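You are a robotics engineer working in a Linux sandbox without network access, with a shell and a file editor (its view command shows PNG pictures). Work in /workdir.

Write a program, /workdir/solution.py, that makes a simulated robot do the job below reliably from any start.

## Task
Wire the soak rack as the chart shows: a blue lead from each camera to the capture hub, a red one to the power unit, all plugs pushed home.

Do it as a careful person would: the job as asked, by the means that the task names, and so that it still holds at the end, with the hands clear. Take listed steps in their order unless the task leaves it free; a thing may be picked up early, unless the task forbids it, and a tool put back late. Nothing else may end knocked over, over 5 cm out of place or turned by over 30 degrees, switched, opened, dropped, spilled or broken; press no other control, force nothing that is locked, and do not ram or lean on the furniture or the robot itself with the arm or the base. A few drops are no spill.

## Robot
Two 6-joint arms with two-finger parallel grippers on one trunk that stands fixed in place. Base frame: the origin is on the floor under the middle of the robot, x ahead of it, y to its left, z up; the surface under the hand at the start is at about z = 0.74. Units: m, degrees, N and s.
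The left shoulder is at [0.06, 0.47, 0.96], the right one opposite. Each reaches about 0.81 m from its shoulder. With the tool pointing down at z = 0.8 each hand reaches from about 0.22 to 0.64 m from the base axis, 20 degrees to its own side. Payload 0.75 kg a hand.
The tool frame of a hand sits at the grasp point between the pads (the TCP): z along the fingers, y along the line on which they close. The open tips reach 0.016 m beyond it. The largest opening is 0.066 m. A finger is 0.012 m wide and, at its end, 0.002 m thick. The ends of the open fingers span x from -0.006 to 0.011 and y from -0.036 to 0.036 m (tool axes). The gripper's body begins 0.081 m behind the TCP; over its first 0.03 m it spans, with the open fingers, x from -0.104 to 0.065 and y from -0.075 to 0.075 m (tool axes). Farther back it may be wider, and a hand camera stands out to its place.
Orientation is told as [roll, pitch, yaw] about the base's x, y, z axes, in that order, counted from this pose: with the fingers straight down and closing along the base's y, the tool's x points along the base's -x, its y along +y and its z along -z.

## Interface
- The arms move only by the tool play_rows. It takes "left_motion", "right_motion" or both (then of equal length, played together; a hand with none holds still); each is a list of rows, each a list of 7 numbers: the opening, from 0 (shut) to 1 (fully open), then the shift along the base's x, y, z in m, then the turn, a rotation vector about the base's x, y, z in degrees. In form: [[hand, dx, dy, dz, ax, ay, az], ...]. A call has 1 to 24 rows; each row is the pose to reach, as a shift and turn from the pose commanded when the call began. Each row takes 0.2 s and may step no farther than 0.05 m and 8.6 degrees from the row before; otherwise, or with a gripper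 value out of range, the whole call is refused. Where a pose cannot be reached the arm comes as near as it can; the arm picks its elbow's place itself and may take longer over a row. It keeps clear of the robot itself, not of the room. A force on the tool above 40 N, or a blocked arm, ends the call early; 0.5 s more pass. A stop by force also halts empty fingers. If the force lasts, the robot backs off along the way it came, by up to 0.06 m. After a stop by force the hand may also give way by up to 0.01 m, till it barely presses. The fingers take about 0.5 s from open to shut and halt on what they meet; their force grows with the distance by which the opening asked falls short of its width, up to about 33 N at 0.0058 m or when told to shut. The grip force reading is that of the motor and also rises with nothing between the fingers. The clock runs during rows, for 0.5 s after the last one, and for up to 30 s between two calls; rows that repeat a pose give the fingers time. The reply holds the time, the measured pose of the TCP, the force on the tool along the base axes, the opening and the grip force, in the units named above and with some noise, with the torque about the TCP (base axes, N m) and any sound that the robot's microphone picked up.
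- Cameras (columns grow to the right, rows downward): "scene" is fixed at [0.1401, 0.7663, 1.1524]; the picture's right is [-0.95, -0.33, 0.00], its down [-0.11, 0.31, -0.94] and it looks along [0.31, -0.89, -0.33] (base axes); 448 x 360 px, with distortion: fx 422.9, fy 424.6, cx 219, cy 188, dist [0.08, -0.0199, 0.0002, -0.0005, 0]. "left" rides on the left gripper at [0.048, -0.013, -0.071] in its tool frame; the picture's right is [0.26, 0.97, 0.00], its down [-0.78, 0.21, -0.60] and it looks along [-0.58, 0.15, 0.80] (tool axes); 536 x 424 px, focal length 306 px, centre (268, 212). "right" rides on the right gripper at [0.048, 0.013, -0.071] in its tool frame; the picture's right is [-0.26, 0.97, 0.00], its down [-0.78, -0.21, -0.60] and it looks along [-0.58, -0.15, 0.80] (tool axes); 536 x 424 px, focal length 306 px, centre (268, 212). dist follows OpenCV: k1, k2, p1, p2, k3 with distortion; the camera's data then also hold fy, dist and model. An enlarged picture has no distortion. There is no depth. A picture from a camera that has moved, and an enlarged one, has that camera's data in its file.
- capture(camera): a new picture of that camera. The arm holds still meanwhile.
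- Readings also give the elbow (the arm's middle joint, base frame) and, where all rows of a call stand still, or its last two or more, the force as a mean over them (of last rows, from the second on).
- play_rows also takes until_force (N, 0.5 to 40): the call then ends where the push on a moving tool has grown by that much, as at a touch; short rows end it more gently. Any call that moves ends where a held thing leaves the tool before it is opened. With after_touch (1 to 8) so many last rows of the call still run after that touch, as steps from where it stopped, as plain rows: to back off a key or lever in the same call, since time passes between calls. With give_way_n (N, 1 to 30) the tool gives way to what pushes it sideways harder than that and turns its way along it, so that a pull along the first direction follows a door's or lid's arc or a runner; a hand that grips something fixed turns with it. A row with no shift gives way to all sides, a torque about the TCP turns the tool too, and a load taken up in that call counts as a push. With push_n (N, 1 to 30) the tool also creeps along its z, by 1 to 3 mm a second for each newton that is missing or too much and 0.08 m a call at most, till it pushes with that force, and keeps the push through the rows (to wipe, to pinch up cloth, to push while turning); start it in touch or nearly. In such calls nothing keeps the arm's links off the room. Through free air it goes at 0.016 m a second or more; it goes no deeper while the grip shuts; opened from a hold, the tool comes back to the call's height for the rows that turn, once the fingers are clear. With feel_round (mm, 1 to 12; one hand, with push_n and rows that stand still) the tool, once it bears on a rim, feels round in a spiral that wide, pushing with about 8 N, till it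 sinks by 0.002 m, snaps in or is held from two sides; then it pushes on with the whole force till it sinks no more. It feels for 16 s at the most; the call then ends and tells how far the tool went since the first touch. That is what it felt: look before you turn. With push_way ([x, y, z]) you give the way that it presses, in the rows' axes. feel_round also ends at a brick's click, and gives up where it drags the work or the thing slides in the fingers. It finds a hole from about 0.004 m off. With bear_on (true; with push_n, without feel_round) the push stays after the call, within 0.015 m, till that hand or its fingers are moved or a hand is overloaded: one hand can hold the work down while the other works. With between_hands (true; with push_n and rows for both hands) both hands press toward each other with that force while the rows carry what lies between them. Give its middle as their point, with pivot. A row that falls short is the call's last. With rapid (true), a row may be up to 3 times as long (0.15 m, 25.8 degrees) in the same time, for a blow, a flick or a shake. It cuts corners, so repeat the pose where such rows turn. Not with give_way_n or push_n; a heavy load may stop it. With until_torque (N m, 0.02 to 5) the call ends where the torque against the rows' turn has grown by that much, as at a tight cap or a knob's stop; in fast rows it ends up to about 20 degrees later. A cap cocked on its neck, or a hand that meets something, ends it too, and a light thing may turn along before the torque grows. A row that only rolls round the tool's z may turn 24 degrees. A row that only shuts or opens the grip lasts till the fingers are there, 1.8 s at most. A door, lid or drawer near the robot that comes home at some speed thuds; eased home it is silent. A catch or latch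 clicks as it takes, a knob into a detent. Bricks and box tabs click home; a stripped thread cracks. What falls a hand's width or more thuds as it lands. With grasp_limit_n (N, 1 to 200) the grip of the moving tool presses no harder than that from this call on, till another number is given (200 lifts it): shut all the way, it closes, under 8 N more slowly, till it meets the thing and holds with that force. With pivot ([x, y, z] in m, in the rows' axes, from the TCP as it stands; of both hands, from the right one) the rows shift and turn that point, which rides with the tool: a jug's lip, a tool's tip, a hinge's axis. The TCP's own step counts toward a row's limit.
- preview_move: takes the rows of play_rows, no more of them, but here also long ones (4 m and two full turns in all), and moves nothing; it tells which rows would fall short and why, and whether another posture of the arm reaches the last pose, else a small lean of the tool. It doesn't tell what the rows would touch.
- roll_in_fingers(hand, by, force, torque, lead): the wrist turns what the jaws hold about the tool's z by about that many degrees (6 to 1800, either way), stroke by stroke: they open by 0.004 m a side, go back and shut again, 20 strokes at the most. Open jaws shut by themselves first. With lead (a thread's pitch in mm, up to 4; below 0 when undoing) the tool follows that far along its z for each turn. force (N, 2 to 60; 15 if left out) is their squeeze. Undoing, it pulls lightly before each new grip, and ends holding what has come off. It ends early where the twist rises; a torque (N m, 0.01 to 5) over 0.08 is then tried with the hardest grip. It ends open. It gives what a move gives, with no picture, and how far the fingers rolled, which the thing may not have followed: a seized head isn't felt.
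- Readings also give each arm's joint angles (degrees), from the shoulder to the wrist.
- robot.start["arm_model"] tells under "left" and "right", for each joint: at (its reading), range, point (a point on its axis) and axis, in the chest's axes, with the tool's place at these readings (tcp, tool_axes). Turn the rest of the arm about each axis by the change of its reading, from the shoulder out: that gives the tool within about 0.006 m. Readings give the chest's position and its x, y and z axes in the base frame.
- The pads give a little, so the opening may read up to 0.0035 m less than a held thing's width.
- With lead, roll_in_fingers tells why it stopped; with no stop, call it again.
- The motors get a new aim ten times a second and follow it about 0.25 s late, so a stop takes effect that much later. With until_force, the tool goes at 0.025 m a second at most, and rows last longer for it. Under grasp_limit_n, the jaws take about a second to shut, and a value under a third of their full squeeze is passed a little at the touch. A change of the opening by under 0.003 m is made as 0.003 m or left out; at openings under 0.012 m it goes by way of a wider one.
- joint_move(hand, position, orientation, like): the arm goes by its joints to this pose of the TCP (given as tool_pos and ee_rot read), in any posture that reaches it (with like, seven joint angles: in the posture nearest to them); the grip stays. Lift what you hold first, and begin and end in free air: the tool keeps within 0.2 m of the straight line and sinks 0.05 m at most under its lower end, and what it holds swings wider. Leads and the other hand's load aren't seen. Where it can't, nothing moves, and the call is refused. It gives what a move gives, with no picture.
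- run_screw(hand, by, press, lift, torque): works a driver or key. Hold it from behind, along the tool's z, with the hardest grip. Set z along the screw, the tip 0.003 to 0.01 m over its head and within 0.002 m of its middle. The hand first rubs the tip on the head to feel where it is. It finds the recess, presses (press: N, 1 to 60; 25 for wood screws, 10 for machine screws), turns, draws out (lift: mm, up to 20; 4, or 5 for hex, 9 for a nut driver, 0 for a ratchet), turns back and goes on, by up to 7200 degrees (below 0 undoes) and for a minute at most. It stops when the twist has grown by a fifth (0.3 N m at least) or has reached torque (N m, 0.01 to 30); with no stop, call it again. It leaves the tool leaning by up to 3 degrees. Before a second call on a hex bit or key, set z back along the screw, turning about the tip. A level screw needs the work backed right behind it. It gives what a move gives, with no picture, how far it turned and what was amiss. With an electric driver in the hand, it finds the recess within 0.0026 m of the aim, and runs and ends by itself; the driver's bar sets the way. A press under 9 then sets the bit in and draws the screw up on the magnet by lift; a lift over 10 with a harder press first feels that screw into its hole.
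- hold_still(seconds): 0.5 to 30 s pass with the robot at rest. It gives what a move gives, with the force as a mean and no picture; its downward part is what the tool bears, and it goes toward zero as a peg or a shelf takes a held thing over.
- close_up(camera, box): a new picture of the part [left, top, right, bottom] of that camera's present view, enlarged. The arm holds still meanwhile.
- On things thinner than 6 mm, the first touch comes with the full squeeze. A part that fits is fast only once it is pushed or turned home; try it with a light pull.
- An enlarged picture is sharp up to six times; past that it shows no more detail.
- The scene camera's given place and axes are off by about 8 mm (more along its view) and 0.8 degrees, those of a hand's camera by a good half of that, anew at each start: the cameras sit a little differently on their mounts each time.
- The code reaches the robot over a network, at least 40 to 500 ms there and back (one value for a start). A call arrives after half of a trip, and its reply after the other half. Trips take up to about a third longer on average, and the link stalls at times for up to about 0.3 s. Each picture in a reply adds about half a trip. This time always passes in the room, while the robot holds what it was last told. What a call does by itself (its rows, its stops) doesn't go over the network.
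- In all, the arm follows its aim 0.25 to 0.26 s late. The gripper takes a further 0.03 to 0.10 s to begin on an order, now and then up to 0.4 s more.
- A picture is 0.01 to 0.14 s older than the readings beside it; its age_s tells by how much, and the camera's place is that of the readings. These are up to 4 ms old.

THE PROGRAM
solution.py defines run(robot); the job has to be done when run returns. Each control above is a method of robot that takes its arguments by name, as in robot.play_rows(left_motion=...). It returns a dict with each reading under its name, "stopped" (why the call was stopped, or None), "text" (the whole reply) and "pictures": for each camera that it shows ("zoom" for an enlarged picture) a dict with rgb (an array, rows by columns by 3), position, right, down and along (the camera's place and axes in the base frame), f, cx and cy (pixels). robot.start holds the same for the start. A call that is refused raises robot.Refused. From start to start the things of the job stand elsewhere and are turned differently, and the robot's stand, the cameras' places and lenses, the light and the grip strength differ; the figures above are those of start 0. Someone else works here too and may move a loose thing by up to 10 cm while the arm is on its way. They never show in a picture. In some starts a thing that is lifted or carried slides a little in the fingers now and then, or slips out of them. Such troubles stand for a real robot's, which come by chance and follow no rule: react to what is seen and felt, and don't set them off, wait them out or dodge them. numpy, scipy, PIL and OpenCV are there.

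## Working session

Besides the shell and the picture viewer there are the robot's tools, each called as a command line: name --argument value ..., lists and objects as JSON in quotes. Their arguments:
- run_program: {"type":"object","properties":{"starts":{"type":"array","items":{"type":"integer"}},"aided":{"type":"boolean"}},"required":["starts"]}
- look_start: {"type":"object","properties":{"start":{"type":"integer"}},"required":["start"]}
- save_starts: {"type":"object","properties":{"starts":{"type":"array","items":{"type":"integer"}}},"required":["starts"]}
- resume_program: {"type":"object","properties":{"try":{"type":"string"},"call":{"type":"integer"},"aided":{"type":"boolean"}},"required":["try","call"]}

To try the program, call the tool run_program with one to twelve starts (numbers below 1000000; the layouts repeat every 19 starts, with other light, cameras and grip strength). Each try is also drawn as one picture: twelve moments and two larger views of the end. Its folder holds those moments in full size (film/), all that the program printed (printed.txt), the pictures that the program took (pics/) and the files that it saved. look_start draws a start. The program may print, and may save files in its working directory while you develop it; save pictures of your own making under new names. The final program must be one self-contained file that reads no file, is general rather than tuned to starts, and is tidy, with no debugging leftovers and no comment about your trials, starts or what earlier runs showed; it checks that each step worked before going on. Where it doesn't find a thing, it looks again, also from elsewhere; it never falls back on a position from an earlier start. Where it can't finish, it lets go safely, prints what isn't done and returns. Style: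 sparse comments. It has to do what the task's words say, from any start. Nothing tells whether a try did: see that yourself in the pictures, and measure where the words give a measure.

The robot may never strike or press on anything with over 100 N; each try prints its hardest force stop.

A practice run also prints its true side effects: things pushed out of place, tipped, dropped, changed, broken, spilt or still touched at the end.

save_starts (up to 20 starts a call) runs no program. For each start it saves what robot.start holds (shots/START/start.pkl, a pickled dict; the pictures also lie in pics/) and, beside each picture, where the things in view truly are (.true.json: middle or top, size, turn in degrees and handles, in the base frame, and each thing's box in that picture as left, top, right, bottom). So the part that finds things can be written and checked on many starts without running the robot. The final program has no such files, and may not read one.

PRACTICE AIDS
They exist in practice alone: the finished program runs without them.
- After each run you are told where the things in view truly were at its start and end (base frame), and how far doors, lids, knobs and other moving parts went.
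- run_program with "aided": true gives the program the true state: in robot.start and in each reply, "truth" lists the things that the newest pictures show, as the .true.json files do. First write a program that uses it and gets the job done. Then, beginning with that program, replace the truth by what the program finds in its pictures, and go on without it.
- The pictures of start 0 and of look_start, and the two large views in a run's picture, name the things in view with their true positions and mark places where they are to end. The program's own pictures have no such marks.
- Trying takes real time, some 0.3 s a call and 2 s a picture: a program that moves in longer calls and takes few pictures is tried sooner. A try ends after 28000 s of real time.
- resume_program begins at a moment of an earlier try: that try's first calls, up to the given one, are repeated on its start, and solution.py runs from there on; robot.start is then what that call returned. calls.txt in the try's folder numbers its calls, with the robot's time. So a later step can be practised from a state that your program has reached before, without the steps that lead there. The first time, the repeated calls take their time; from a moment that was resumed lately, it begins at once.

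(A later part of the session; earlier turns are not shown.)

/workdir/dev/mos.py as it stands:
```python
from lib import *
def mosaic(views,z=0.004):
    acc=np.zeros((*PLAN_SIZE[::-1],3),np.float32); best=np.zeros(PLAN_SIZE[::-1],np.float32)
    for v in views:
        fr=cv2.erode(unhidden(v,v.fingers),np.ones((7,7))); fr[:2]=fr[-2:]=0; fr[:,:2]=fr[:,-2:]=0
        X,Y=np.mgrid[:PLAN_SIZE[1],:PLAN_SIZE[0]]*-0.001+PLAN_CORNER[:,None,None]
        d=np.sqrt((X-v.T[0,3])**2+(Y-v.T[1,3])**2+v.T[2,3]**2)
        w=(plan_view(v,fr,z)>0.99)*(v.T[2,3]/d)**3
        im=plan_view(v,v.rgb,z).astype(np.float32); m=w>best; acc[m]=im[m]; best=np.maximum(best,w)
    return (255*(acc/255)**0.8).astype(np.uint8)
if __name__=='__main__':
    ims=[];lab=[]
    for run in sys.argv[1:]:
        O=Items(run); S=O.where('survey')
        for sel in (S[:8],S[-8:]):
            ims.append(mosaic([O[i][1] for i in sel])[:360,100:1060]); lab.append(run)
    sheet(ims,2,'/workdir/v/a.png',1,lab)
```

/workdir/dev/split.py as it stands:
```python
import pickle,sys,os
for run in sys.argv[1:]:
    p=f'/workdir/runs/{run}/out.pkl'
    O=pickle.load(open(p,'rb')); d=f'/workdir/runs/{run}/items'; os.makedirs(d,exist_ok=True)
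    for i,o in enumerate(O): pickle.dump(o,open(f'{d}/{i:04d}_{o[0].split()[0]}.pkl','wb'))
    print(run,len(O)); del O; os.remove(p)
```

run_program --starts '[61,70,46,71,72,73,74,75,76,77,78,79]'

```text
start 61: the program ran to its end; ended at 2276 s after 1389 calls; force stops 1, the hardest at 40 N; side effects: none; picture: runs/037_start61/film.png
truly, at the start (base frame, m): data lead middle [0.365, 0.395, 0.744]; data plug middle [0.477, 0.441, 0.745], turned -81.0 degrees; data plug middle [0.477, 0.392, 0.745], turned -77.0 degrees; data lead middle [0.354, 0.372, 0.743]; data plug middle [0.467, 0.347, 0.745], turned -112.0 degrees; data plug middle [0.448, 0.304, 0.745], turned -114.0 degrees; data lead middle [0.308, 0.222, 0.743]; data plug middle [0.424, 0.242, 0.745], turned -91.0 degrees; data plug middle [0.42, 0.196, 0.745], turned -93.0 degrees; data lead middle [0.329, 0.162, 0.743]; data plug middle [0.444, 0.152, 0.745], turned -105.0 degrees; data plug middle [0.432, 0.106, 0.745], turned -108.0 degrees; power lead middle [0.371, 0.03, 0.742]; power plug middle [0.482, 0.065, 0.746], turned -85.0 degrees; power plug middle [0.487, 0.017, 0.746], turned -85.0 degrees; power lead middle [0.302, -0.019, 0.745]
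truly, at the end (base frame, m): data lead middle [0.461, 0.293, 0.769]; data plug middle [0.519, 0.212, 0.772], turned -90.0 degrees; data plug middle [0.519, 0.313, 0.772], turned -90.0 degrees; data lead middle [0.438, 0.286, 0.768]; data plug middle [0.519, 0.381, 0.772], turned -90.0 degrees; data plug middle [0.519, 0.142, 0.772], turned -90.0 degrees; data lead middle [0.434, 0.21, 0.755]; data plug middle [0.519, 0.347, 0.772], turned -90.0 degrees; data plug middle [0.519, 0.072, 0.772], turned -90.0 degrees; data lead middle [0.436, 0.143, 0.755]; data plug middle [0.519, 0.279, 0.772], turned -90.0 degrees; power lead middle [0.434, 0.041, 0.754]; power plug middle [0.519, 0.178, 0.772], turned -90.0 degrees; power lead middle [0.441, -0.033, 0.759]; power plug middle [0.519, 0.108, 0.772], turned -91.0 degrees; power plug middle [0.519, -0.167, 0.772], turned 90.0 degrees
Trouble with the blue plug for hub port 3: a pose is out of the left arm's reach
Trouble with the blue plug for hub port 3: a pose is out of the left arm's reach
Trouble with the blue plug for hub port 3: a pose is out of the left arm's reach
Trouble with the blue plug for hub port 3: a pose is out of the left arm's reach
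Trouble with the blue plug for hub port 3: a pose is out of the left arm's reach
Trouble with the blue plug for hub port 3: it could not be made out in the fingers
All the plugs are home.

start 70: the program ran to its end; ended at 1813 s after 1165 calls; force stops 1, the hardest at 40 N; side effects: none; picture: runs/037_start70/film.png
truly, at the start (base frame, m): data lead middle [0.336, 0.365, 0.742]; data plug middle [0.449, 0.388, 0.745], turned -87.0 degrees; data plug middle [0.451, 0.34, 0.745], turned -93.0 degrees; data lead middle [0.363, 0.289, 0.742]; data plug middle [0.474, 0.26, 0.745], turned -115.0 degrees; data plug middle [0.456, 0.216, 0.745], turned -117.0 degrees; data lead middle [0.273, 0.048, 0.742]; data plug middle [0.382, 0.089, 0.745], turned -82.0 degrees; data plug middle [0.389, 0.041, 0.745], turned -82.0 degrees; data lead middle [0.349, 0.026, 0.743]; data plug middle [0.461, 0.044, 0.745], turned -92.0 degrees; data plug middle [0.46, -0.004, 0.745], turned -92.0 degrees; power lead middle [0.364, -0.051, 0.742]; power plug middle [0.48, -0.042, 0.746], turned -98.0 degrees; power plug middle [0.474, -0.09, 0.746], turned -98.0 degrees; power lead middle [0.355, -0.125, 0.742]
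truly, at the end (base frame, m): data lead middle [0.408, 0.16, 0.756]; data plug middle [0.519, 0.213, 0.772], turned -90.0 degrees; data plug middle [0.519, 0.112, 0.772], turned -90.0 degrees; data lead middle [0.424, 0.161, 0.756]; data plug middle [0.519, 0.281, 0.772], turned -90.0 degrees; data plug middle [0.519, 0.042, 0.772], turned -90.0 degrees; data lead middle [0.447, 0.1, 0.759]; data plug middle [0.519, 0.247, 0.772], turned -90.0 degrees; data plug middle [0.519, -0.028, 0.772], turned -90.0 degrees; data lead middle [0.435, 0.042, 0.755]; data plug middle [0.519, 0.179, 0.772], turned -90.0 degrees; data plug middle [0.519, -0.098, 0.772], turned -90.0 degrees; power lead middle [0.436, -0.066, 0.755]; power plug middle [0.519, 0.078, 0.772], turned -90.0 degrees; power plug middle [0.519, -0.199, 0.772], turned -90.0 degrees; power lead middle [0.433, -0.128, 0.757]
All the plugs are home.

start 46: the program ran to its end; ended at 2024 s after 1356 calls; force stops 1, the hardest at 40 N; side effects: none; picture: runs/037_start46/film.png
truly, at the start (base frame, m): data lead middle [0.338, 0.394, 0.742]; data plug middle [0.453, 0.372, 0.745], turned -113.0 degrees; data plug middle [0.434, 0.328, 0.745], turned -113.0 degrees; data lead middle [0.36, 0.221, 0.742]; data plug middle [0.469, 0.261, 0.745], turned -82.0 degrees; data plug middle [0.476, 0.213, 0.745], turned -82.0 degrees; data lead middle [0.355, 0.148, 0.742]; data plug middle [0.47, 0.167, 0.745], turned -93.0 degrees; data plug middle [0.468, 0.119, 0.745], turned -93.0 degrees; data lead middle [0.321, 0.075, 0.742]; data plug middle [0.437, 0.08, 0.745], turned -99.0 degrees; data plug middle [0.429, 0.033, 0.745], turned -99.0 degrees; power lead middle [0.353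, -0.101, 0.742]; power plug middle [0.451, -0.038, 0.746], turned -73.0 degrees; power plug middle [0.468, -0.082, 0.746], turned -70.0 degrees; power lead middle [0.342, -0.121, 0.745]
truly, at the end (base frame, m): data lead middle [0.408, 0.159, 0.756]; data plug middle [0.519, 0.213, 0.772], turned -90.0 degrees; data plug middle [0.519, 0.112, 0.772], turned -90.0 degrees; data lead middle [0.424, 0.162, 0.755]; data plug middle [0.519, 0.281, 0.772], turned -90.0 degrees; data plug middle [0.519, 0.042, 0.772], turned -90.0 degrees; data lead middle [0.436, 0.114, 0.756]; data plug middle [0.519, 0.247, 0.772], turned -90.0 degrees; data plug middle [0.519, -0.028, 0.772], turned -90.0 degrees; data lead middle [0.435, 0.041, 0.754]; data plug middle [0.519, 0.179, 0.772], turned -90.0 degrees; data plug middle [0.519, -0.098, 0.772], turned -90.0 degrees; power lead middle [0.435, -0.06, 0.752]; power plug middle [0.519, 0.078, 0.772], turned -90.0 degrees; power lead middle [0.436, -0.127, 0.754]; power plug middle [0.519, 0.008, 0.772], turned -90.0 degrees
Trouble with the red plug for camera D: it could not be made out in the fingers
Trouble with the red plug for power unit port 4: a pose is out of the right arm's reach
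Trouble with the red plug for power unit port 4: a pose is out of the right arm's reach
All the plugs are home.

start 71: the program ran to its end; ended at 1908 s after 1105 calls; force stops 0; side effects: none; picture: runs/037_start71/film.png
truly, at the start (base frame, m): data lead middle [0.379, 0.209, 0.742]; data plug middle [0.492, 0.236, 0.745], turned -88.0 degrees; data plug middle [0.493, 0.188, 0.745], turned -88.0 degrees; data lead middle [0.31, 0.084, 0.742]; data plug middle [0.388, 0.167, 0.745], turned -67.0 degrees; data plug middle [0.42, 0.128, 0.745], turned -59.0 degrees; data lead middle [0.309, 0.057, 0.745]; data plug middle [0.427, 0.07, 0.745], turned -96.0 degrees; data plug middle [0.417, 0.022, 0.745], turned -93.0 degrees; data lead middle [0.335, -0.049, 0.742]; data plug middle [0.446, -0.014, 0.745], turned -84.0 degrees; data plug middle [0.45, -0.062, 0.745], turned -84.0 degrees; power lead middle [0.373, -0.123, 0.742]; power plug middle [0.489, -0.136, 0.746], turned -108.0 degrees; power plug middle [0.473, -0.181, 0.746], turned -108.0 degrees; power lead middle [0.263, -0.199, 0.742]
truly, at the end (base frame, m): data lead middle [0.408, 0.059, 0.756]; data plug middle [0.519, 0.113, 0.772], turned -90.0 degrees; data plug middle [0.519, 0.012, 0.772], turned -90.0 degrees; data lead middle [0.424, 0.063, 0.756]; data plug middle [0.519, 0.181, 0.772], turned -90.0 degrees; data plug middle [0.519, -0.058, 0.772], turned -90.0 degrees; data lead middle [0.434, 0.007, 0.756]; data plug middle [0.519, 0.147, 0.772], turned -90.0 degrees; data plug middle [0.519, -0.128, 0.772], turned -90.0 degrees; data lead middle [0.435, -0.059, 0.754]; data plug middle [0.519, 0.079, 0.772], turned -90.0 degrees; data plug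 middle [0.519, -0.198, 0.772], turned -90.0 degrees; power lead middle [0.434, -0.162, 0.755]; power plug middle [0.519, -0.022, 0.772], turned -90.0 degrees; power plug middle [0.519, -0.299, 0.772], turned -90.0 degrees; power lead middle [0.433, -0.227, 0.756]
All the plugs are home.

start 72: the program ran to its end; ended at 1853 s after 1067 calls; force stops 1, the hardest at 40 N; side effects: none; picture: runs/037_start72/film.png
truly, at the start (base frame, m): data lead middle [0.316, 0.289, 0.742]; data plug middle [0.421, 0.34, 0.745], turned -74.0 degrees; data plug middle [0.431, 0.294, 0.745], turned -83.0 degrees; data lead middle [0.3, 0.239, 0.743]; data plug middle [0.416, 0.241, 0.745], turned -99.0 degrees; data plug middle [0.408, 0.193, 0.745], turned -98.0 degrees; data lead middle [0.349, 0.153, 0.742]; data plug middle [0.466, 0.152, 0.745], turned -102.0 degrees; data plug middle [0.455, 0.105, 0.745], turned -102.0 degrees; data lead middle [0.335, 0.008, 0.742]; data plug middle [0.439, 0.061, 0.745], turned -75.0 degrees; data plug middle [0.451, 0.014, 0.745], turned -75.0 degrees; power lead middle [0.32, -0.101, 0.742]; power plug middle [0.413, -0.034, 0.746], turned -66.0 degrees; power plug middle [0.435, -0.076, 0.746], turned -66.0 degrees; power lead middle [0.315, -0.15, 0.744]
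truly, at the end (base frame, m): data lead middle [0.408, 0.159, 0.756]; data plug middle [0.519, 0.213, 0.772], turned -90.0 degrees; data plug middle [0.519, 0.112, 0.772], turned -90.0 degrees; data lead middle [0.424, 0.162, 0.756]; data plug middle [0.519, 0.281, 0.772], turned -90.0 degrees; data plug middle [0.519, 0.042, 0.772], turned -90.0 degrees; data lead middle [0.434, 0.11, 0.756]; data plug middle [0.519, 0.247, 0.772], turned -90.0 degrees; data plug middle [0.519, -0.028, 0.772], turned -90.0 degrees; data lead middle [0.435, 0.04, 0.754]; data plug middle [0.519, 0.179, 0.772], turned -90.0 degrees; data plug middle [0.519, -0.098, 0.772], turned -90.0 degrees; power lead middle [0.435, -0.064, 0.755]; power plug middle [0.519, 0.078, 0.772], turned -89.0 degrees; power plug middle [0.519, -0.199, 0.772], turned -91.0 degrees; power lead middle [0.432, -0.129, 0.757]
All the plugs are home.

start 73: the program ran to its end; ended at 1578 s after 1011 calls; force stops 2, the hardest at 40 N; side effects: none; picture: runs/037_start73/film.png
truly, at the start (base frame, m): data lead middle [0.366, 0.392, 0.742]; data plug middle [0.482, 0.39, 0.745], turned -103.0 degrees; data plug middle [0.472, 0.344, 0.745], turned -103.0 degrees; data lead middle [0.309, 0.214, 0.742]; data plug middle [0.412, 0.268, 0.745], turned -74.0 degrees; data plug middle [0.425, 0.222, 0.745], turned -74.0 degrees; data lead middle [0.341, 0.143, 0.742]; data plug middle [0.451, 0.181, 0.745], turned -83.0 degrees; data plug middle [0.457, 0.133, 0.745], turned -83.0 degrees; data lead middle [0.309, 0.027, 0.742]; data plug middle [0.422, 0.057, 0.745], turned -87.0 degrees; data plug middle [0.424, 0.009, 0.745], turned -87.0 degrees; power lead middle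 [0.359, -0.067, 0.742]; power plug middle [0.471, -0.035, 0.746], turned -86.0 degrees; power plug middle [0.475, -0.083, 0.746], turned -86.0 degrees; power lead middle [0.289, -0.162, 0.742]
truly, at the end (base frame, m): data lead middle [0.408, 0.16, 0.756]; data plug middle [0.519, 0.213, 0.772], turned -90.0 degrees; data plug middle [0.519, 0.112, 0.772], turned -90.0 degrees; data lead middle [0.424, 0.162, 0.756]; data plug middle [0.519, 0.281, 0.772], turned -90.0 degrees; data plug middle [0.519, 0.042, 0.772], turned -90.0 degrees; data lead middle [0.435, 0.112, 0.756]; data plug middle [0.519, 0.247, 0.772], turned -90.0 degrees; data plug middle [0.519, -0.028, 0.772], turned -90.0 degrees; data lead middle [0.436, 0.041, 0.754]; data plug middle [0.519, 0.179, 0.772], turned -90.0 degrees; data plug middle [0.519, -0.098, 0.772], turned -90.0 degrees; power lead middle [0.435, -0.059, 0.753]; power plug middle [0.519, 0.078, 0.772], turned -90.0 degrees; power plug middle [0.519, -0.199, 0.772], turned -90.0 degrees; power lead middle [0.433, -0.129, 0.754]
All the plugs are home.

start 74: the program ran to its end; ended at 2126 s after 1124 calls; force stops 1, the hardest at 40 N; side effects: none; picture: runs/037_start74/film.png
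truly, at the start (base frame, m): data lead middle [0.362, 0.377, 0.742]; data plug middle [0.477, 0.357, 0.745], turned -112.0 degrees; data plug middle [0.459, 0.313, 0.745], turned -112.0 degrees; data lead middle [0.273, 0.139, 0.742]; data plug middle [0.38, 0.184, 0.745], turned -79.0 degrees; data plug middle [0.389, 0.137, 0.745], turned -79.0 degrees; data lead middle [0.368, 0.164, 0.743]; data plug middle [0.483, 0.179, 0.745], turned -98.0 degrees; data plug middle [0.476, 0.132, 0.745], turned -98.0 degrees; data lead middle [0.31, 0.041, 0.742]; data plug middle [0.425, 0.064, 0.745], turned -91.0 degrees; data plug middle [0.424, 0.016, 0.745], turned -91.0 degrees; power lead middle [0.333, -0.024, 0.742]; power plug middle [0.45, -0.026, 0.746], turned -103.0 degrees; power plug middle [0.439, -0.073, 0.746], turned -103.0 degrees; power lead middle [0.333, -0.13, 0.742]
truly, at the end (base frame, m): data lead middle [0.408, 0.16, 0.756]; data plug middle [0.519, 0.213, 0.772], turned -90.0 degrees; data plug middle [0.519, 0.112, 0.772], turned -90.0 degrees; data lead middle [0.436, 0.112, 0.757]; data plug middle [0.519, 0.247, 0.772], turned -90.0 degrees; data plug middle [0.519, -0.028, 0.772], turned -90.0 degrees; data lead middle [0.424, 0.164, 0.757]; data plug middle [0.519, 0.042, 0.772], turned 90.0 degrees; data plug middle [0.519, 0.281, 0.772], turned 90.0 degrees; data lead middle [0.435, 0.04, 0.754]; data plug middle [0.519, 0.179, 0.772], turned -90.0 degrees; data plug middle [0.519, -0.098, 0.772], turned -90.0 degrees; power lead middle [0.434, -0.06, 0.755]; power plug middle [0.519, 0.078, 0.772], turned -89.0 degrees; power plug middle [0.519, -0.199, 0.772], turned -90.0 degrees; power lead middle [0.433, -0.13, 0.756]
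All the plugs are home.

start 75: the program ran to its end; ended at 1869 s after 1199 calls; force stops 1, the hardest at 40 N; side effects: none; picture: runs/037_start75/film.png
truly, at the start (base frame, m): data lead middle [0.303, 0.303, 0.742]; data plug middle [0.417, 0.281, 0.745], turned -113.0 degrees; data plug middle [0.398, 0.237, 0.745], turned -113.0 degrees; data lead middle [0.275, 0.188, 0.742]; data plug middle [0.391, 0.183, 0.745], turned -104.0 degrees; data plug middle [0.379, 0.137, 0.745], turned -104.0 degrees; data lead middle [0.367, 0.11, 0.742]; data plug middle [0.482, 0.138, 0.745], turned -117.0 degrees; data plug middle [0.46, 0.095, 0.745], turned -117.0 degrees; data lead middle [0.365, 0.029, 0.742]; data plug middle [0.482, 0.053, 0.745], turned -86.0 degrees; data plug middle [0.476, 0.006, 0.745], turned -89.0 degrees; power lead middle [0.36, -0.047, 0.742]; power plug middle [0.477, -0.057, 0.746], turned -105.0 degrees; power plug middle [0.461, -0.102, 0.746], turned -110.0 degrees; power lead middle [0.325, -0.213, 0.742]
truly, at the end (base frame, m): data lead middle [0.408, 0.109, 0.756]; data plug middle [0.519, 0.163, 0.772], turned -90.0 degrees; data plug middle [0.519, 0.062, 0.772], turned -90.0 degrees; data lead middle [0.426, 0.115, 0.756]; data plug middle [0.519, 0.231, 0.772], turned -90.0 degrees; data plug middle [0.519, -0.008, 0.772], turned -90.0 degrees; data lead middle [0.443, 0.051, 0.756]; data plug middle [0.519, 0.197, 0.772], turned -90.0 degrees; data plug middle [0.519, -0.078, 0.772], turned -90.0 degrees; data lead middle [0.435, -0.009, 0.754]; data plug middle [0.519, 0.129, 0.772], turned -90.0 degrees; data plug middle [0.519, -0.148, 0.772], turned -90.0 degrees; power lead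 middle [0.434, -0.11, 0.754]; power plug middle [0.519, 0.028, 0.772], turned -90.0 degrees; power plug middle [0.519, -0.249, 0.772], turned -90.0 degrees; power lead middle [0.433, -0.179, 0.755]
All the plugs are home.

start 76: the program ran to its end; ended at 1961 s after 1172 calls; force stops 2, the hardest at 40 N; side effects: none; picture: runs/037_start76/film.png
truly, at the start (base frame, m): data lead middle [0.278, 0.262, 0.742]; data plug middle [0.39, 0.294, 0.745], turned -85.0 degrees; data plug middle [0.393, 0.246, 0.745], turned -86.0 degrees; data lead middle [0.304, 0.198, 0.743]; data plug middle [0.42, 0.201, 0.745], turned -100.0 degrees; data plug middle [0.412, 0.154, 0.745], turned -101.0 degrees; data lead middle [0.298, 0.092, 0.742]; data plug middle [0.414, 0.105, 0.745], turned -96.0 degrees; data plug middle [0.409, 0.057, 0.745], turned -96.0 degrees; data lead middle [0.352, -0.014, 0.742]; data plug middle [0.464, 0.018, 0.745], turned -86.0 degrees; data plug middle [0.467, -0.03, 0.745], turned -86.0 degrees; power lead middle [0.311, -0.1, 0.742]; power plug middle [0.426, -0.081, 0.746], turned -92.0 degrees; power plug middle [0.424, -0.128, 0.746], turned -92.0 degrees; power lead middle [0.289, -0.199, 0.742]
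truly, at the end (base frame, m): data lead middle [0.408, 0.109, 0.756]; data plug middle [0.519, 0.163, 0.772], turned -90.0 degrees; data plug middle [0.519, 0.062, 0.772], turned -90.0 degrees; data lead middle [0.426, 0.115, 0.756]; data plug middle [0.519, 0.231, 0.772], turned -90.0 degrees; data plug middle [0.519, -0.008, 0.772], turned -90.0 degrees; data lead middle [0.435, 0.061, 0.755]; data plug middle [0.519, 0.197, 0.772], turned -90.0 degrees; data plug middle [0.519, -0.078, 0.772], turned -90.0 degrees; data lead middle [0.435, -0.008, 0.753]; data plug middle [0.519, 0.129, 0.772], turned -90.0 degrees; data plug middle [0.519, -0.148, 0.772], turned -90.0 degrees; power lead middle [0.436, -0.109, 0.753]; power plug middle [0.519, 0.028, 0.772], turned -90.0 degrees; power plug middle [0.519, -0.249, 0.772], turned -90.0 degrees; power lead middle [0.434, -0.178, 0.755]
Trouble with the blue plug for camera B: the right arm stopped in row 4 (right hand): the force on the tool passed its limit at 40 N (the readings are from after the stop); the commanded pose is now the measured one
All the plugs are home.

start 77: the program ran to its end; ended at 1764 s after 1119 calls; force stops 1, the hardest at 40 N; side effects: none; picture: runs/037_start77/film.png
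truly, at the start (base frame, m): data lead middle [0.308, 0.276, 0.742]; data plug middle [0.397, 0.351, 0.745], turned -62.0 degrees; data plug middle [0.419, 0.308, 0.745], turned -62.0 degrees; data lead middle [0.307, 0.203, 0.744]; data plug middle [0.421, 0.239, 0.745], turned -80.0 degrees; data plug middle [0.42, 0.193, 0.745], turned -84.0 degrees; data lead middle [0.336, 0.153, 0.743]; data plug middle [0.453, 0.149, 0.745], turned -101.0 degrees; data plug middle [0.44, 0.103, 0.745], turned -104.0 degrees; data lead middle [0.345, 0.025, 0.742]; data plug middle [0.457, 0.055, 0.745], turned -87.0 degrees; data plug middle [0.46, 0.007, 0.745], turned -87.0 degrees; power lead middle [0.307, -0.053, 0.742]; power plug middle [0.422, -0.036, 0.746], turned -93.0 degrees; power plug middle [0.419, -0.083, 0.746], turned -93.0 degrees; power lead middle [0.366, -0.118, 0.742]
truly, at the end (base frame, m): data lead middle [0.408, 0.159, 0.756]; data plug middle [0.519, 0.213, 0.772], turned -90.0 degrees; data plug middle [0.519, 0.112, 0.772], turned -90.0 degrees; data lead middle [0.425, 0.163, 0.756]; data plug middle [0.519, 0.281, 0.772], turned -90.0 degrees; data plug middle [0.519, 0.042, 0.772], turned -90.0 degrees; data lead middle [0.434, 0.113, 0.755]; data plug middle [0.519, 0.247, 0.772], turned -90.0 degrees; data plug middle [0.519, -0.028, 0.772], turned -90.0 degrees; data lead middle [0.436, 0.042, 0.753]; data plug middle [0.519, 0.179, 0.772], turned -90.0 degrees; data plug middle [0.519, -0.098, 0.772], turned -90.0 degrees; power lead middle [0.435, -0.06, 0.754]; power plug middle [0.519, 0.078, 0.772], turned -89.0 degrees; power plug middle [0.519, -0.199, 0.772], turned -90.0 degrees; power lead middle [0.434, -0.133, 0.756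]
All the plugs are home.

start 78: the program ran to its end; ended at 2166 s after 1152 calls; force stops 0; side effects: none; picture: runs/037_start78/film.png
truly, at the start (base frame, m): data lead middle [0.354, 0.384, 0.742]; data plug middle [0.456, 0.44, 0.745], turned -73.0 degrees; data plug middle [0.47, 0.394, 0.745], turned -73.0 degrees; data lead middle [0.277, 0.203, 0.742]; data plug middle [0.389, 0.235, 0.745], turned -85.0 degrees; data plug middle [0.392, 0.19, 0.746], turned -87.0 degrees; data lead middle [0.364, 0.226, 0.743]; data plug middle [0.474, 0.252, 0.745], turned -83.0 degrees; data plug middle [0.48, 0.204, 0.745], turned -83.0 degrees; data lead middle [0.351, 0.159, 0.743]; data plug middle [0.467, 0.154, 0.745], turned -105.0 degrees; data plug middle [0.455, 0.107, 0.745], turned -105.0 degrees; power lead middle [0.349, 0.067, 0.742]; power plug middle [0.465, 0.056, 0.746], turned -108.0 degrees; power plug middle [0.451, 0.01, 0.746], turned -108.0 degrees; power lead middle [0.363, -0.023, 0.742]
truly, at the end (base frame, m): data lead middle [0.408, 0.258, 0.757]; data plug middle [0.519, 0.313, 0.772], turned -90.0 degrees; data plug middle [0.519, 0.212, 0.772], turned -90.0 degrees; data lead middle [0.467, 0.204, 0.761]; data plug middle [0.519, 0.347, 0.772], turned -90.0 degrees; data plug middle [0.519, 0.072, 0.772], turned -90.0 degrees; data lead middle [0.424, 0.263, 0.757]; data plug middle [0.519, 0.381, 0.772], turned -90.0 degrees; data plug middle [0.519, 0.142, 0.772], turned -90.0 degrees; data lead middle [0.436, 0.146, 0.757]; data plug middle [0.519, 0.279, 0.772], turned -90.0 degrees; data plug middle [0.519, 0.002, 0.772], turned -90.0 degrees; power lead middle [0.434, 0.039, 0.753];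 power plug middle [0.519, 0.178, 0.772], turned -90.0 degrees; power plug middle [0.519, -0.099, 0.772], turned -91.0 degrees; power lead middle [0.434, -0.031, 0.755]
Trouble with the blue plug for camera C: it cannot be laid there
All the plugs are home.

start 79: the program ran to its end; ended at 1706 s after 1116 calls; force stops 2, the hardest at 40 N; side effects: none; picture: runs/037_start79/film.png
truly, at the start (base frame, m): data lead middle [0.384, 0.301, 0.742]; data plug middle [0.495, 0.335, 0.745], turned -85.0 degrees; data plug middle [0.499, 0.287, 0.745], turned -85.0 degrees; data lead middle [0.374, 0.225, 0.742]; data plug middle [0.49, 0.229, 0.745], turned -100.0 degrees; data plug middle [0.482, 0.182, 0.745], turned -100.0 degrees; data lead middle [0.297, 0.104, 0.743]; data plug middle [0.418, 0.087, 0.745], turned -110.0 degrees; data plug middle [0.39, 0.043, 0.745], turned -106.0 degrees; data lead middle [0.364, 0.049, 0.742]; data plug middle [0.48, 0.039, 0.745], turned -107.0 degrees; data plug middle [0.466, -0.007, 0.745], turned -107.0 degrees; power lead middle [0.357, -0.121, 0.743]; power plug middle [0.459, -0.065, 0.746], turned -71.0 degrees; power plug middle [0.472, -0.109, 0.746], turned -79.0 degrees; power lead middle [0.336, -0.178, 0.743]
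truly, at the end (base frame, m): data lead middle [0.408, 0.11, 0.756]; data plug middle [0.519, 0.163, 0.772], turned -90.0 degrees; data plug middle [0.519, 0.062, 0.772], turned -90.0 degrees; data lead middle [0.425, 0.115, 0.755]; data plug middle [0.519, 0.231, 0.772], turned -90.0 degrees; data plug middle [0.519, -0.008, 0.772], turned -90.0 degrees; data lead middle [0.437, 0.064, 0.756]; data plug middle [0.519, 0.197, 0.772], turned -90.0 degrees; data plug middle [0.519, -0.078, 0.772], turned -90.0 degrees; data lead middle [0.436, -0.01, 0.752]; data plug middle [0.519, 0.129, 0.772], turned -90.0 degrees; power lead middle [0.441, -0.107, 0.756]; power plug middle [0.519, 0.028, 0.772], turned -90.0 degrees; power lead middle [0.442, -0.183, 0.757]; power plug middle [0.519, -0.042, 0.772], turned -90.0 degrees; power plug middle [0.519, -0.317, 0.772], turned -90.0 degrees
All the plugs are home.
```

```bash
cd /workdir/dev && python3 split.py $(cd ../runs; ls -d 037_*) >/dev/null; cat t46.py; python3 t46.py $(cd ../runs; ls -d 037_*); grep -n "AMBIG\|FAILED\|pop\|out of reach" ../runs/037_*/log.txt | cut -c1-220
```

```text
from mos import *
ims=[];lab=[]
for run in sys.argv[1:]:
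    O=Items(run); S=O.where('survey')
    ims.append(mosaic([O[i][1] for i in S[-12:]])[90:450,200:960]); lab.append(run)
sheet(ims,1,'/workdir/v/a.png',1.6,lab)
../runs/037_start46/log.txt:508:  FAILED it could not be made out in the fingers
../runs/037_start46/log.txt:509:       ['heard: pop']
../runs/037_start46/log.txt:601:  FAILED a pose is out of the right arm's reach
../runs/037_start46/log.txt:603:  FAILED a pose is out of the right arm's reach
../runs/037_start61/log.txt:569:  FAILED a pose is out of the left arm's reach
../runs/037_start61/log.txt:571:  FAILED a pose is out of the left arm's reach
../runs/037_start61/log.txt:573:  FAILED a pose is out of the left arm's reach
../runs/037_start61/log.txt:575:  FAILED a pose is out of the left arm's reach
../runs/037_start61/log.txt:577:  FAILED a pose is out of the left arm's reach
../runs/037_start61/log.txt:615:  FAILED it could not be made out in the fingers
../runs/037_start76/log.txt:355:  FAILED the right arm stopped in row 4 (right hand): the force on the tool passed its limit at 40 N (the readings are from after the stop); the commanded pose is now the measured one
../runs/037_start78/log.txt:358:  FAILED it cannot be laid there
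```

View /workdir/v/a.png

```text
read_image /workdir/v/a.png failed: ret.returncode=1, ret.stderr=b'convert: the picture is 1216x6912 pixels; each side may be at most 4096\n'
```

```bash
cd /workdir/dev && sed -i "s/sheet(ims,1,'\/workdir\/v\/a.png',1.6,lab)/sheet(ims,3,'\/workdir\/v\/a.png',0.9,lab)/; s/\[90:450,200:960\]/[110:400,220:940]/" t46.py && python3 t46.py $(cd ../runs; ls -d 037_*); sed -n 490,606p ../runs/037_start46/log.txt | grep -v "step\|push" | cut -c1-200; sed -n 556,620p ../runs/037_start61/log.txt | grep -v "step\|push" | cut -c1-200
```

```text
    slack [10.4  -0.75 -0.29]
  home [ 0.4 -0.1 -0.1 -0.1  0.2 -0.1] 0.97
== red plug for camera D [-167.9 -310.8    5.7   -0.2   -0.    10.4] t 1461.4 pic 158
  leaning [-197.  -327.5    8.     0.    -0.     0. ] 0.0 0.0
  close [-167.9 -310.8    5.7   -0.2   -0.    10.4] 0.0 False
  moved red plug for camera D [-167.9 -310.8    5.7   -0.2   -0.    10.4] [-142.7 -249.9    5.8   -0.     0.6  -61.2] 0.77
  close [-146.3 -245.8    5.3    0.2   11.8  -77.5] 0.84 True
  room 1.0 -3.4 0
  plan ('right', np.float64(-10.183248281722356))
  grip -13 26 1.0
  hover [-1.5  0.4  2.9 -1.7  9.2  2.7] 0.61
  at [ 0.38 -0.2   0.4  -0.14  0.09 -0.32] 0.0
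  closed 0.0108
  held [ 3.5  0.7 -2.4 -0.1 -2.5  0.1] 0.56 labels 1 play [-0.01 -0.01 -0.02 -0.01 -0.    0.01] tip in plug [-17.09  -0.66  -1.71]
  lined [16.35 12.43  3.45  0.25  2.35  1.63] 14
  held [ 4.5 -0.8 -1.9  0.1 -4.4  0.3] 0.46 labels 0 play [0. 0. 0. 0. 0. 0.] tip in plug [-21.47   0.31   1.85]
  FAILED it could not be made out in the fingers
       ['heard: pop']
  home [-2.4 -0.2  0.   0.  -0.  11.7] 0.05
  home [ 0.4 -0.1 -0.3  0.3 -0.1 -0.6] 0.99
  home [ 0.5 -0.  -0.2  0.4 -0.1 -0.6] 1.0
  home [ 0.3 -0.  -0.1  0.6  0.1 -0.1] 0.99
  home [ 0.8  0.   0.1 -0.  -0.1  0.2] 1.0
  home [ 0.3 -0.2 -0.1  0.1  0.2  0. ] 0.98
  home [ 0.7  0.2  0.2 -0.  -0.2 -0.2] 0.99
  home [ 0.4 -0.  -0.1  0.   0.2 -0.2] 1.0
  home [ 0.8 -0.1  0.1  0.  -0.1  0.2] 0.98
  home [ 0.4  0.1 -0.3  0.2  0.1 -0.1] 0.98
  home [ 0.3  0.1 -0.4 -0.1 -0.1 -0. ] 0.99
  home [ 0.3 -0.1 -0.4  0.1 -0.1 -0.1] 0.99
  home [ 0.2 -0.2 -0.3  0.2 -0.1 -0.1] 0.99
  home [ 0.2 -0.1 -0.3  0.4 -0.1 -0.2] 0.99
== red plug for camera D [-171. -150.    6.    0.   -0.    0.] t 1602.5 pic 191
  close [-172.  -146.2    5.6   -1.    -0.8    2.3] 0.75 True
  room -0.6 2.6 0
  plan ('right', np.float64(-22.799214792760413))
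  grip -15 26 -0.6
  hover [ 0.8  0.1 -0.1 -8.8 -0.1 -0. ] 0.69
  at [-0.37  0.34  0.65  0.17 -0.06  0.24] 0.0
  closed 0.0106
  held [-0.7  0.8  0.2 -0.   0.5  0. ] 0.7 labels 0 play [0. 0. 0. 0. 0. 0.] tip in plug [-13.87  -0.82  -0.88]
  lined [27.54 -0.85  0.38 -0.15 -0.7  -0.09] 14
       ['heard: snap']
    slack [10.82  0.88 -0.64]
  home [ 0.9  0.1  0.2  0.3 -0.2 -0.3] 0.94
== red plug for power unit port 2 [-166.  -352.8    5.8   -0.    -0.1  -30.1] t 1656.9 pic 196
  leaning [-159.8 -334.7    5.1    0.3   -1.6 -112.1] 1.0 0.0
  close [-166.  -352.8    5.8   -0.    -0.1  -30.1] 0.0 False
  moved red plug for power unit port 2 [-166.  -352.8    5.8   -0.    -0.1  -30.1] [-160.1 -335.     5.9   -0.1   -0.2 -111.8] 1.0
  close [-159.8 -335.     4.1    2.5    0.4 -111.6] 1.0 True
  room 21.1 1.7014117173470118e+38 0
  plan ('right', np.float64(-21.591516244676637))
  grip -14 26 21.1
  hover [ 0.2 -0.   2.1 -1.4 -0.4 -0. ] 1.0
  at [-0.93 -0.27 -1.12 -0.05 -0.2  -0.08] 0.0
  closed 0.0106
  held [ 0.9  1.   0.8  0.2 -0.2 -0.3] 0.92 labels 0 play [0. 0. 0. 0. 0. 0.] tip in plug [-15.52  -1.09  -2.91]
  lined [26.28  0.25 -0.07  0.12 -0.05  0.02] 14
       ['heard: snap']
    slack [10.17  1.03 -0.23]
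  home [ 0.6  0.   0.2  0.2 -0.2  0.5] 1.0
  home [ 0.5 -0.  -0.2 -0.8 -0.1 -0.7] 0.99
  home [ 0.6 -0.1 -0.1  0.2 -0.1  0.4] 0.99
  home [ 0.5 -0.  -0.1  0.4 -0.1 -0.8] 0.87
  home [ 0.8 -0.  -0.   0.2 -0.  -0.4] 0.98
  home [ 0.3 -0.  -0.   0.8  0.  -0. ] 0.98
  home [ 0.3 -0.1  0.1 -0.  -0.1  2.1] 0.99
  home [-0.1  0.2 -0.2  0.1  0.3  0.1] 0.98
  home [ 0.8  0.2  0.1 -0.1 -0.1 -0.1] 1.0
  home [ 0.4 -0.  -0.1  0.2  0.2 -0.1] 1.0
  home [ 0.7 -0.2  0.1 -0.  -0.1  0.2] 0.99
  home [ 0.4  0.1 -0.3 -0.3  0.1 -0.2] 0.99
  home [ 0.3  0.1 -0.4 -0.  -0.1  0. ] 0.99
  home [ 0.3 -0.1 -0.4  0.  -0.1 -0.1] 0.99
  home [ 0.3 -0.2 -0.3  0.2 -0.1 -0.1] 0.99
  home [ 0.2 -0.1 -0.3  0.3 -0.1 -0.2] 0.98
== red plug for power unit port 4 [   0.8 -291.1   32.4   -0.1   -0.2   -0.1] t 1797.8 pic 230
  leaning [ -26.5 -254.3    8.     0.    -0.     0. ] 0.0 0.09
  close [   3.1 -290.4   32.6    0.2   -1.1   -1.3] 0.09 False
  moved red plug for power unit port 4 [ -21.  -291.1    6.     0.    -0.     0. ] [ -97.9 -236.3    6.    -0.     0.7 -167.7] 0.88
  close [-101.6 -236.8    6.     1.9   15.4 -170.9] 0.82 True
  room 2.1 -0.8 0
  plan None
  relay right -20 180 0 False [-112.9 -247.     6.     0.    -0.   -30. ]
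  grip -12 19 2.1
  hover [-0.9 -0.1  1.3  5.1 10.  -0.9] 0.91
  at [ 0.7  -0.42  0.08  0.01 -0.    0.2 ] 0.0
  closed 0.0106
== red plug for power unit port 4 [-112.9 -247.     6.     0.    -0.   -30. ] t 1886.4 pic 247
  FAILED a pose is out of the right arm's reach
== red plug for power unit port 4 [-112.9 -247.     6.     0.    -0.   -30. ] t 1887.6 pic 247
  FAILED a pose is out of the right arm's reach
== red plug for power unit port 4 [-112.9 -247.     6.     0.    -0.   -30. ] t 1888.8 pic 247
  close [-109.2 -247.6    5.5    0.2   14.6  -14.7] 0.81 True
  room 10.2 -1.4 0
    slack [10.58 -0.34 -0.19]
  home [ 0.5  0.1 -0.1 -0.8  0.2 -0.2] 1.0
== blue plug for hub port 3 [-171.   259.2    4.3    2.9    0.3 -132.7] t 1829.5 pic 202
  close [-168.7  261.9    4.3   -1.3   -0.4 -168.8] 1.0 True
  room 22.0 1.7014117173470118e+38 0
  plan None
  relay left -20 180 0 False [-142.9  293.     5.     0.    -0.   -30. ]
  grip -14 30 22.0
  hover [ 0.9 -0.   1.8  0.1 -1.2  0.3] 1.0
  at [ 0.69 -0.39  0.34  0.06 -0.07 -0.12] 0.0
  closed 0.0148
== blue plug for hub port 3 [-142.9  293.     5.     0.    -0.   -30. ] t 1873.6 pic 205
  FAILED a pose is out of the left arm's reach
== blue plug for hub port 3 [-142.9  293.     5.     0.    -0.   -30. ] t 1875.0 pic 205
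  FAILED a pose is out of the left arm's reach
== blue plug for hub port 3 [-142.9  293.     5.     0.    -0.   -30. ] t 1876.3 pic 205
  FAILED a pose is out of the left arm's reach
== blue plug for hub port 3 [-142.9  293.     5.     0.    -0.   -30. ] t 1877.6 pic 205
  FAILED a pose is out of the left arm's reach
== blue plug for hub port 3 [-142.9  293.     5.     0.    -0.   -30. ] t 1878.9 pic 205
  FAILED a pose is out of the left arm's reach
  home [ 0.1 -0.3 -0.3  0.5 -0.1 -0.1] 0.97
  home [ 0.1 -0.3 -0.3  1.  -0.1 -0.1] 0.98
  home [ 0.4 -0.2 -0.2  1.1 -0.1 -0.1] 0.99
  home [ 0.3  0.1 -0.2  1.  -0.1 -0.1] 0.99
  home [ 0.6 -0.1 -0.1  0.1 -0.   0.2] 0.98
  home [ 0.3  0.4 -0.2  1.4 -0.1 -0.2] 0.99
  home [ 0.8  0.2 -0.1 -0.1 -0.   0.1] 0.99
  home [ 0.4  0.2 -0.2  0.1  0.2 -0.2] 0.99
  home [ 0.5  0.6  0.   0.  -0.1 -0.5] 1.0
  home [ 0.4  0.4 -0.1 -0.5  0.2 -0.1] 1.0
  home [ 0.8  0.   0.1  0.1 -0.1 -0.5] 0.99
  home [ 0.8 -0.1 -0.1 -0.  -0.  -0.4] 1.0
  home [ 0.8 -0.1 -0.   0.  -0.1 -0.1] 1.0
  home [ 0.7 -0.1 -0.1  0.1 -0.1  0. ] 0.99
  home [ 0.6 -0.1 -0.2 -0.1 -0.1 -0.6] 1.0
== blue plug for hub port 3 [-142.9  293.     5.     0.    -0.   -30. ] t 1929.2 pic 220
  leaning [-159.   269.3   26.8   76.7  -35.5  -72.2] 0.56 0.08
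  close [-138.7  289.8    4.8    3.7   -0.3  -31.3] 0.08 False
  moved blue plug for hub port 3 [-142.9  293.     5.     0.    -0.   -30. ] [-156.6  267.1    5.     0.    -0.   -72.2] 0.75
  close [-158.2  263.6    4.9   90.9   -0.2  -74.5] 0.92 True
  room -1.1 -3.5 0
  plan None
  relay left -10 0 -38 True [-112.3  354.1    5.     0.    -0.   -25. ]
  grip -37 16 -3.5
  hover [ 1.3  2.8  0.7 -2.4  0.1  1.2] 0.66
  at [-1.63 -0.31 -2.64  0.09  0.23 -0.13] 0
  closed 0.005
== blue plug for hub port 3 [-112.3  354.1    5.     0.    -0.   -25. ] t 2039.5 pic 238
  moved blue plug for hub port 3 [-112.3  354.1    5.     0.    -0.   -25. ] [-124.4  331.     4.6    0.2   -0.2  -53.7] 0.68
  close [-124.6  331.6    5.1    1.    -0.5  -53.9] 0.76 True
  room -0.5 -1.0 0
  plan ('left', np.float64(-18.453171905155056))
  grip -14 30 -0.5
  hover [ 0.   0.   0.1 -3.4 -0.3 -0.4] 0.72
  at [ 0.45 -0.64 -0.38 -0.29 -0.28  0.06] 0.0
  closed 0.0149
  held [-3.9 -0.3 -8.2 -0.3 19.1  0.2] 0.3 labels 4 play [0.   0.02 0.02 0.01 0.01 0.  ] tip in plug [-13.05   0.29   4.41]
  FAILED it could not be made out in the fingers
== blue plug for hub port 3 [-171.  240.    5.    0.   -0.    0.] t 2089.2 pic 242
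  close [-169.7  254.     6.6  -22.9    0.4   25. ] 0.86 True
  room 4.5 -2.2 0
  plan None
  relay left -10 0 0 False [-171.  135.    5.    0.   -0.    0.]
```

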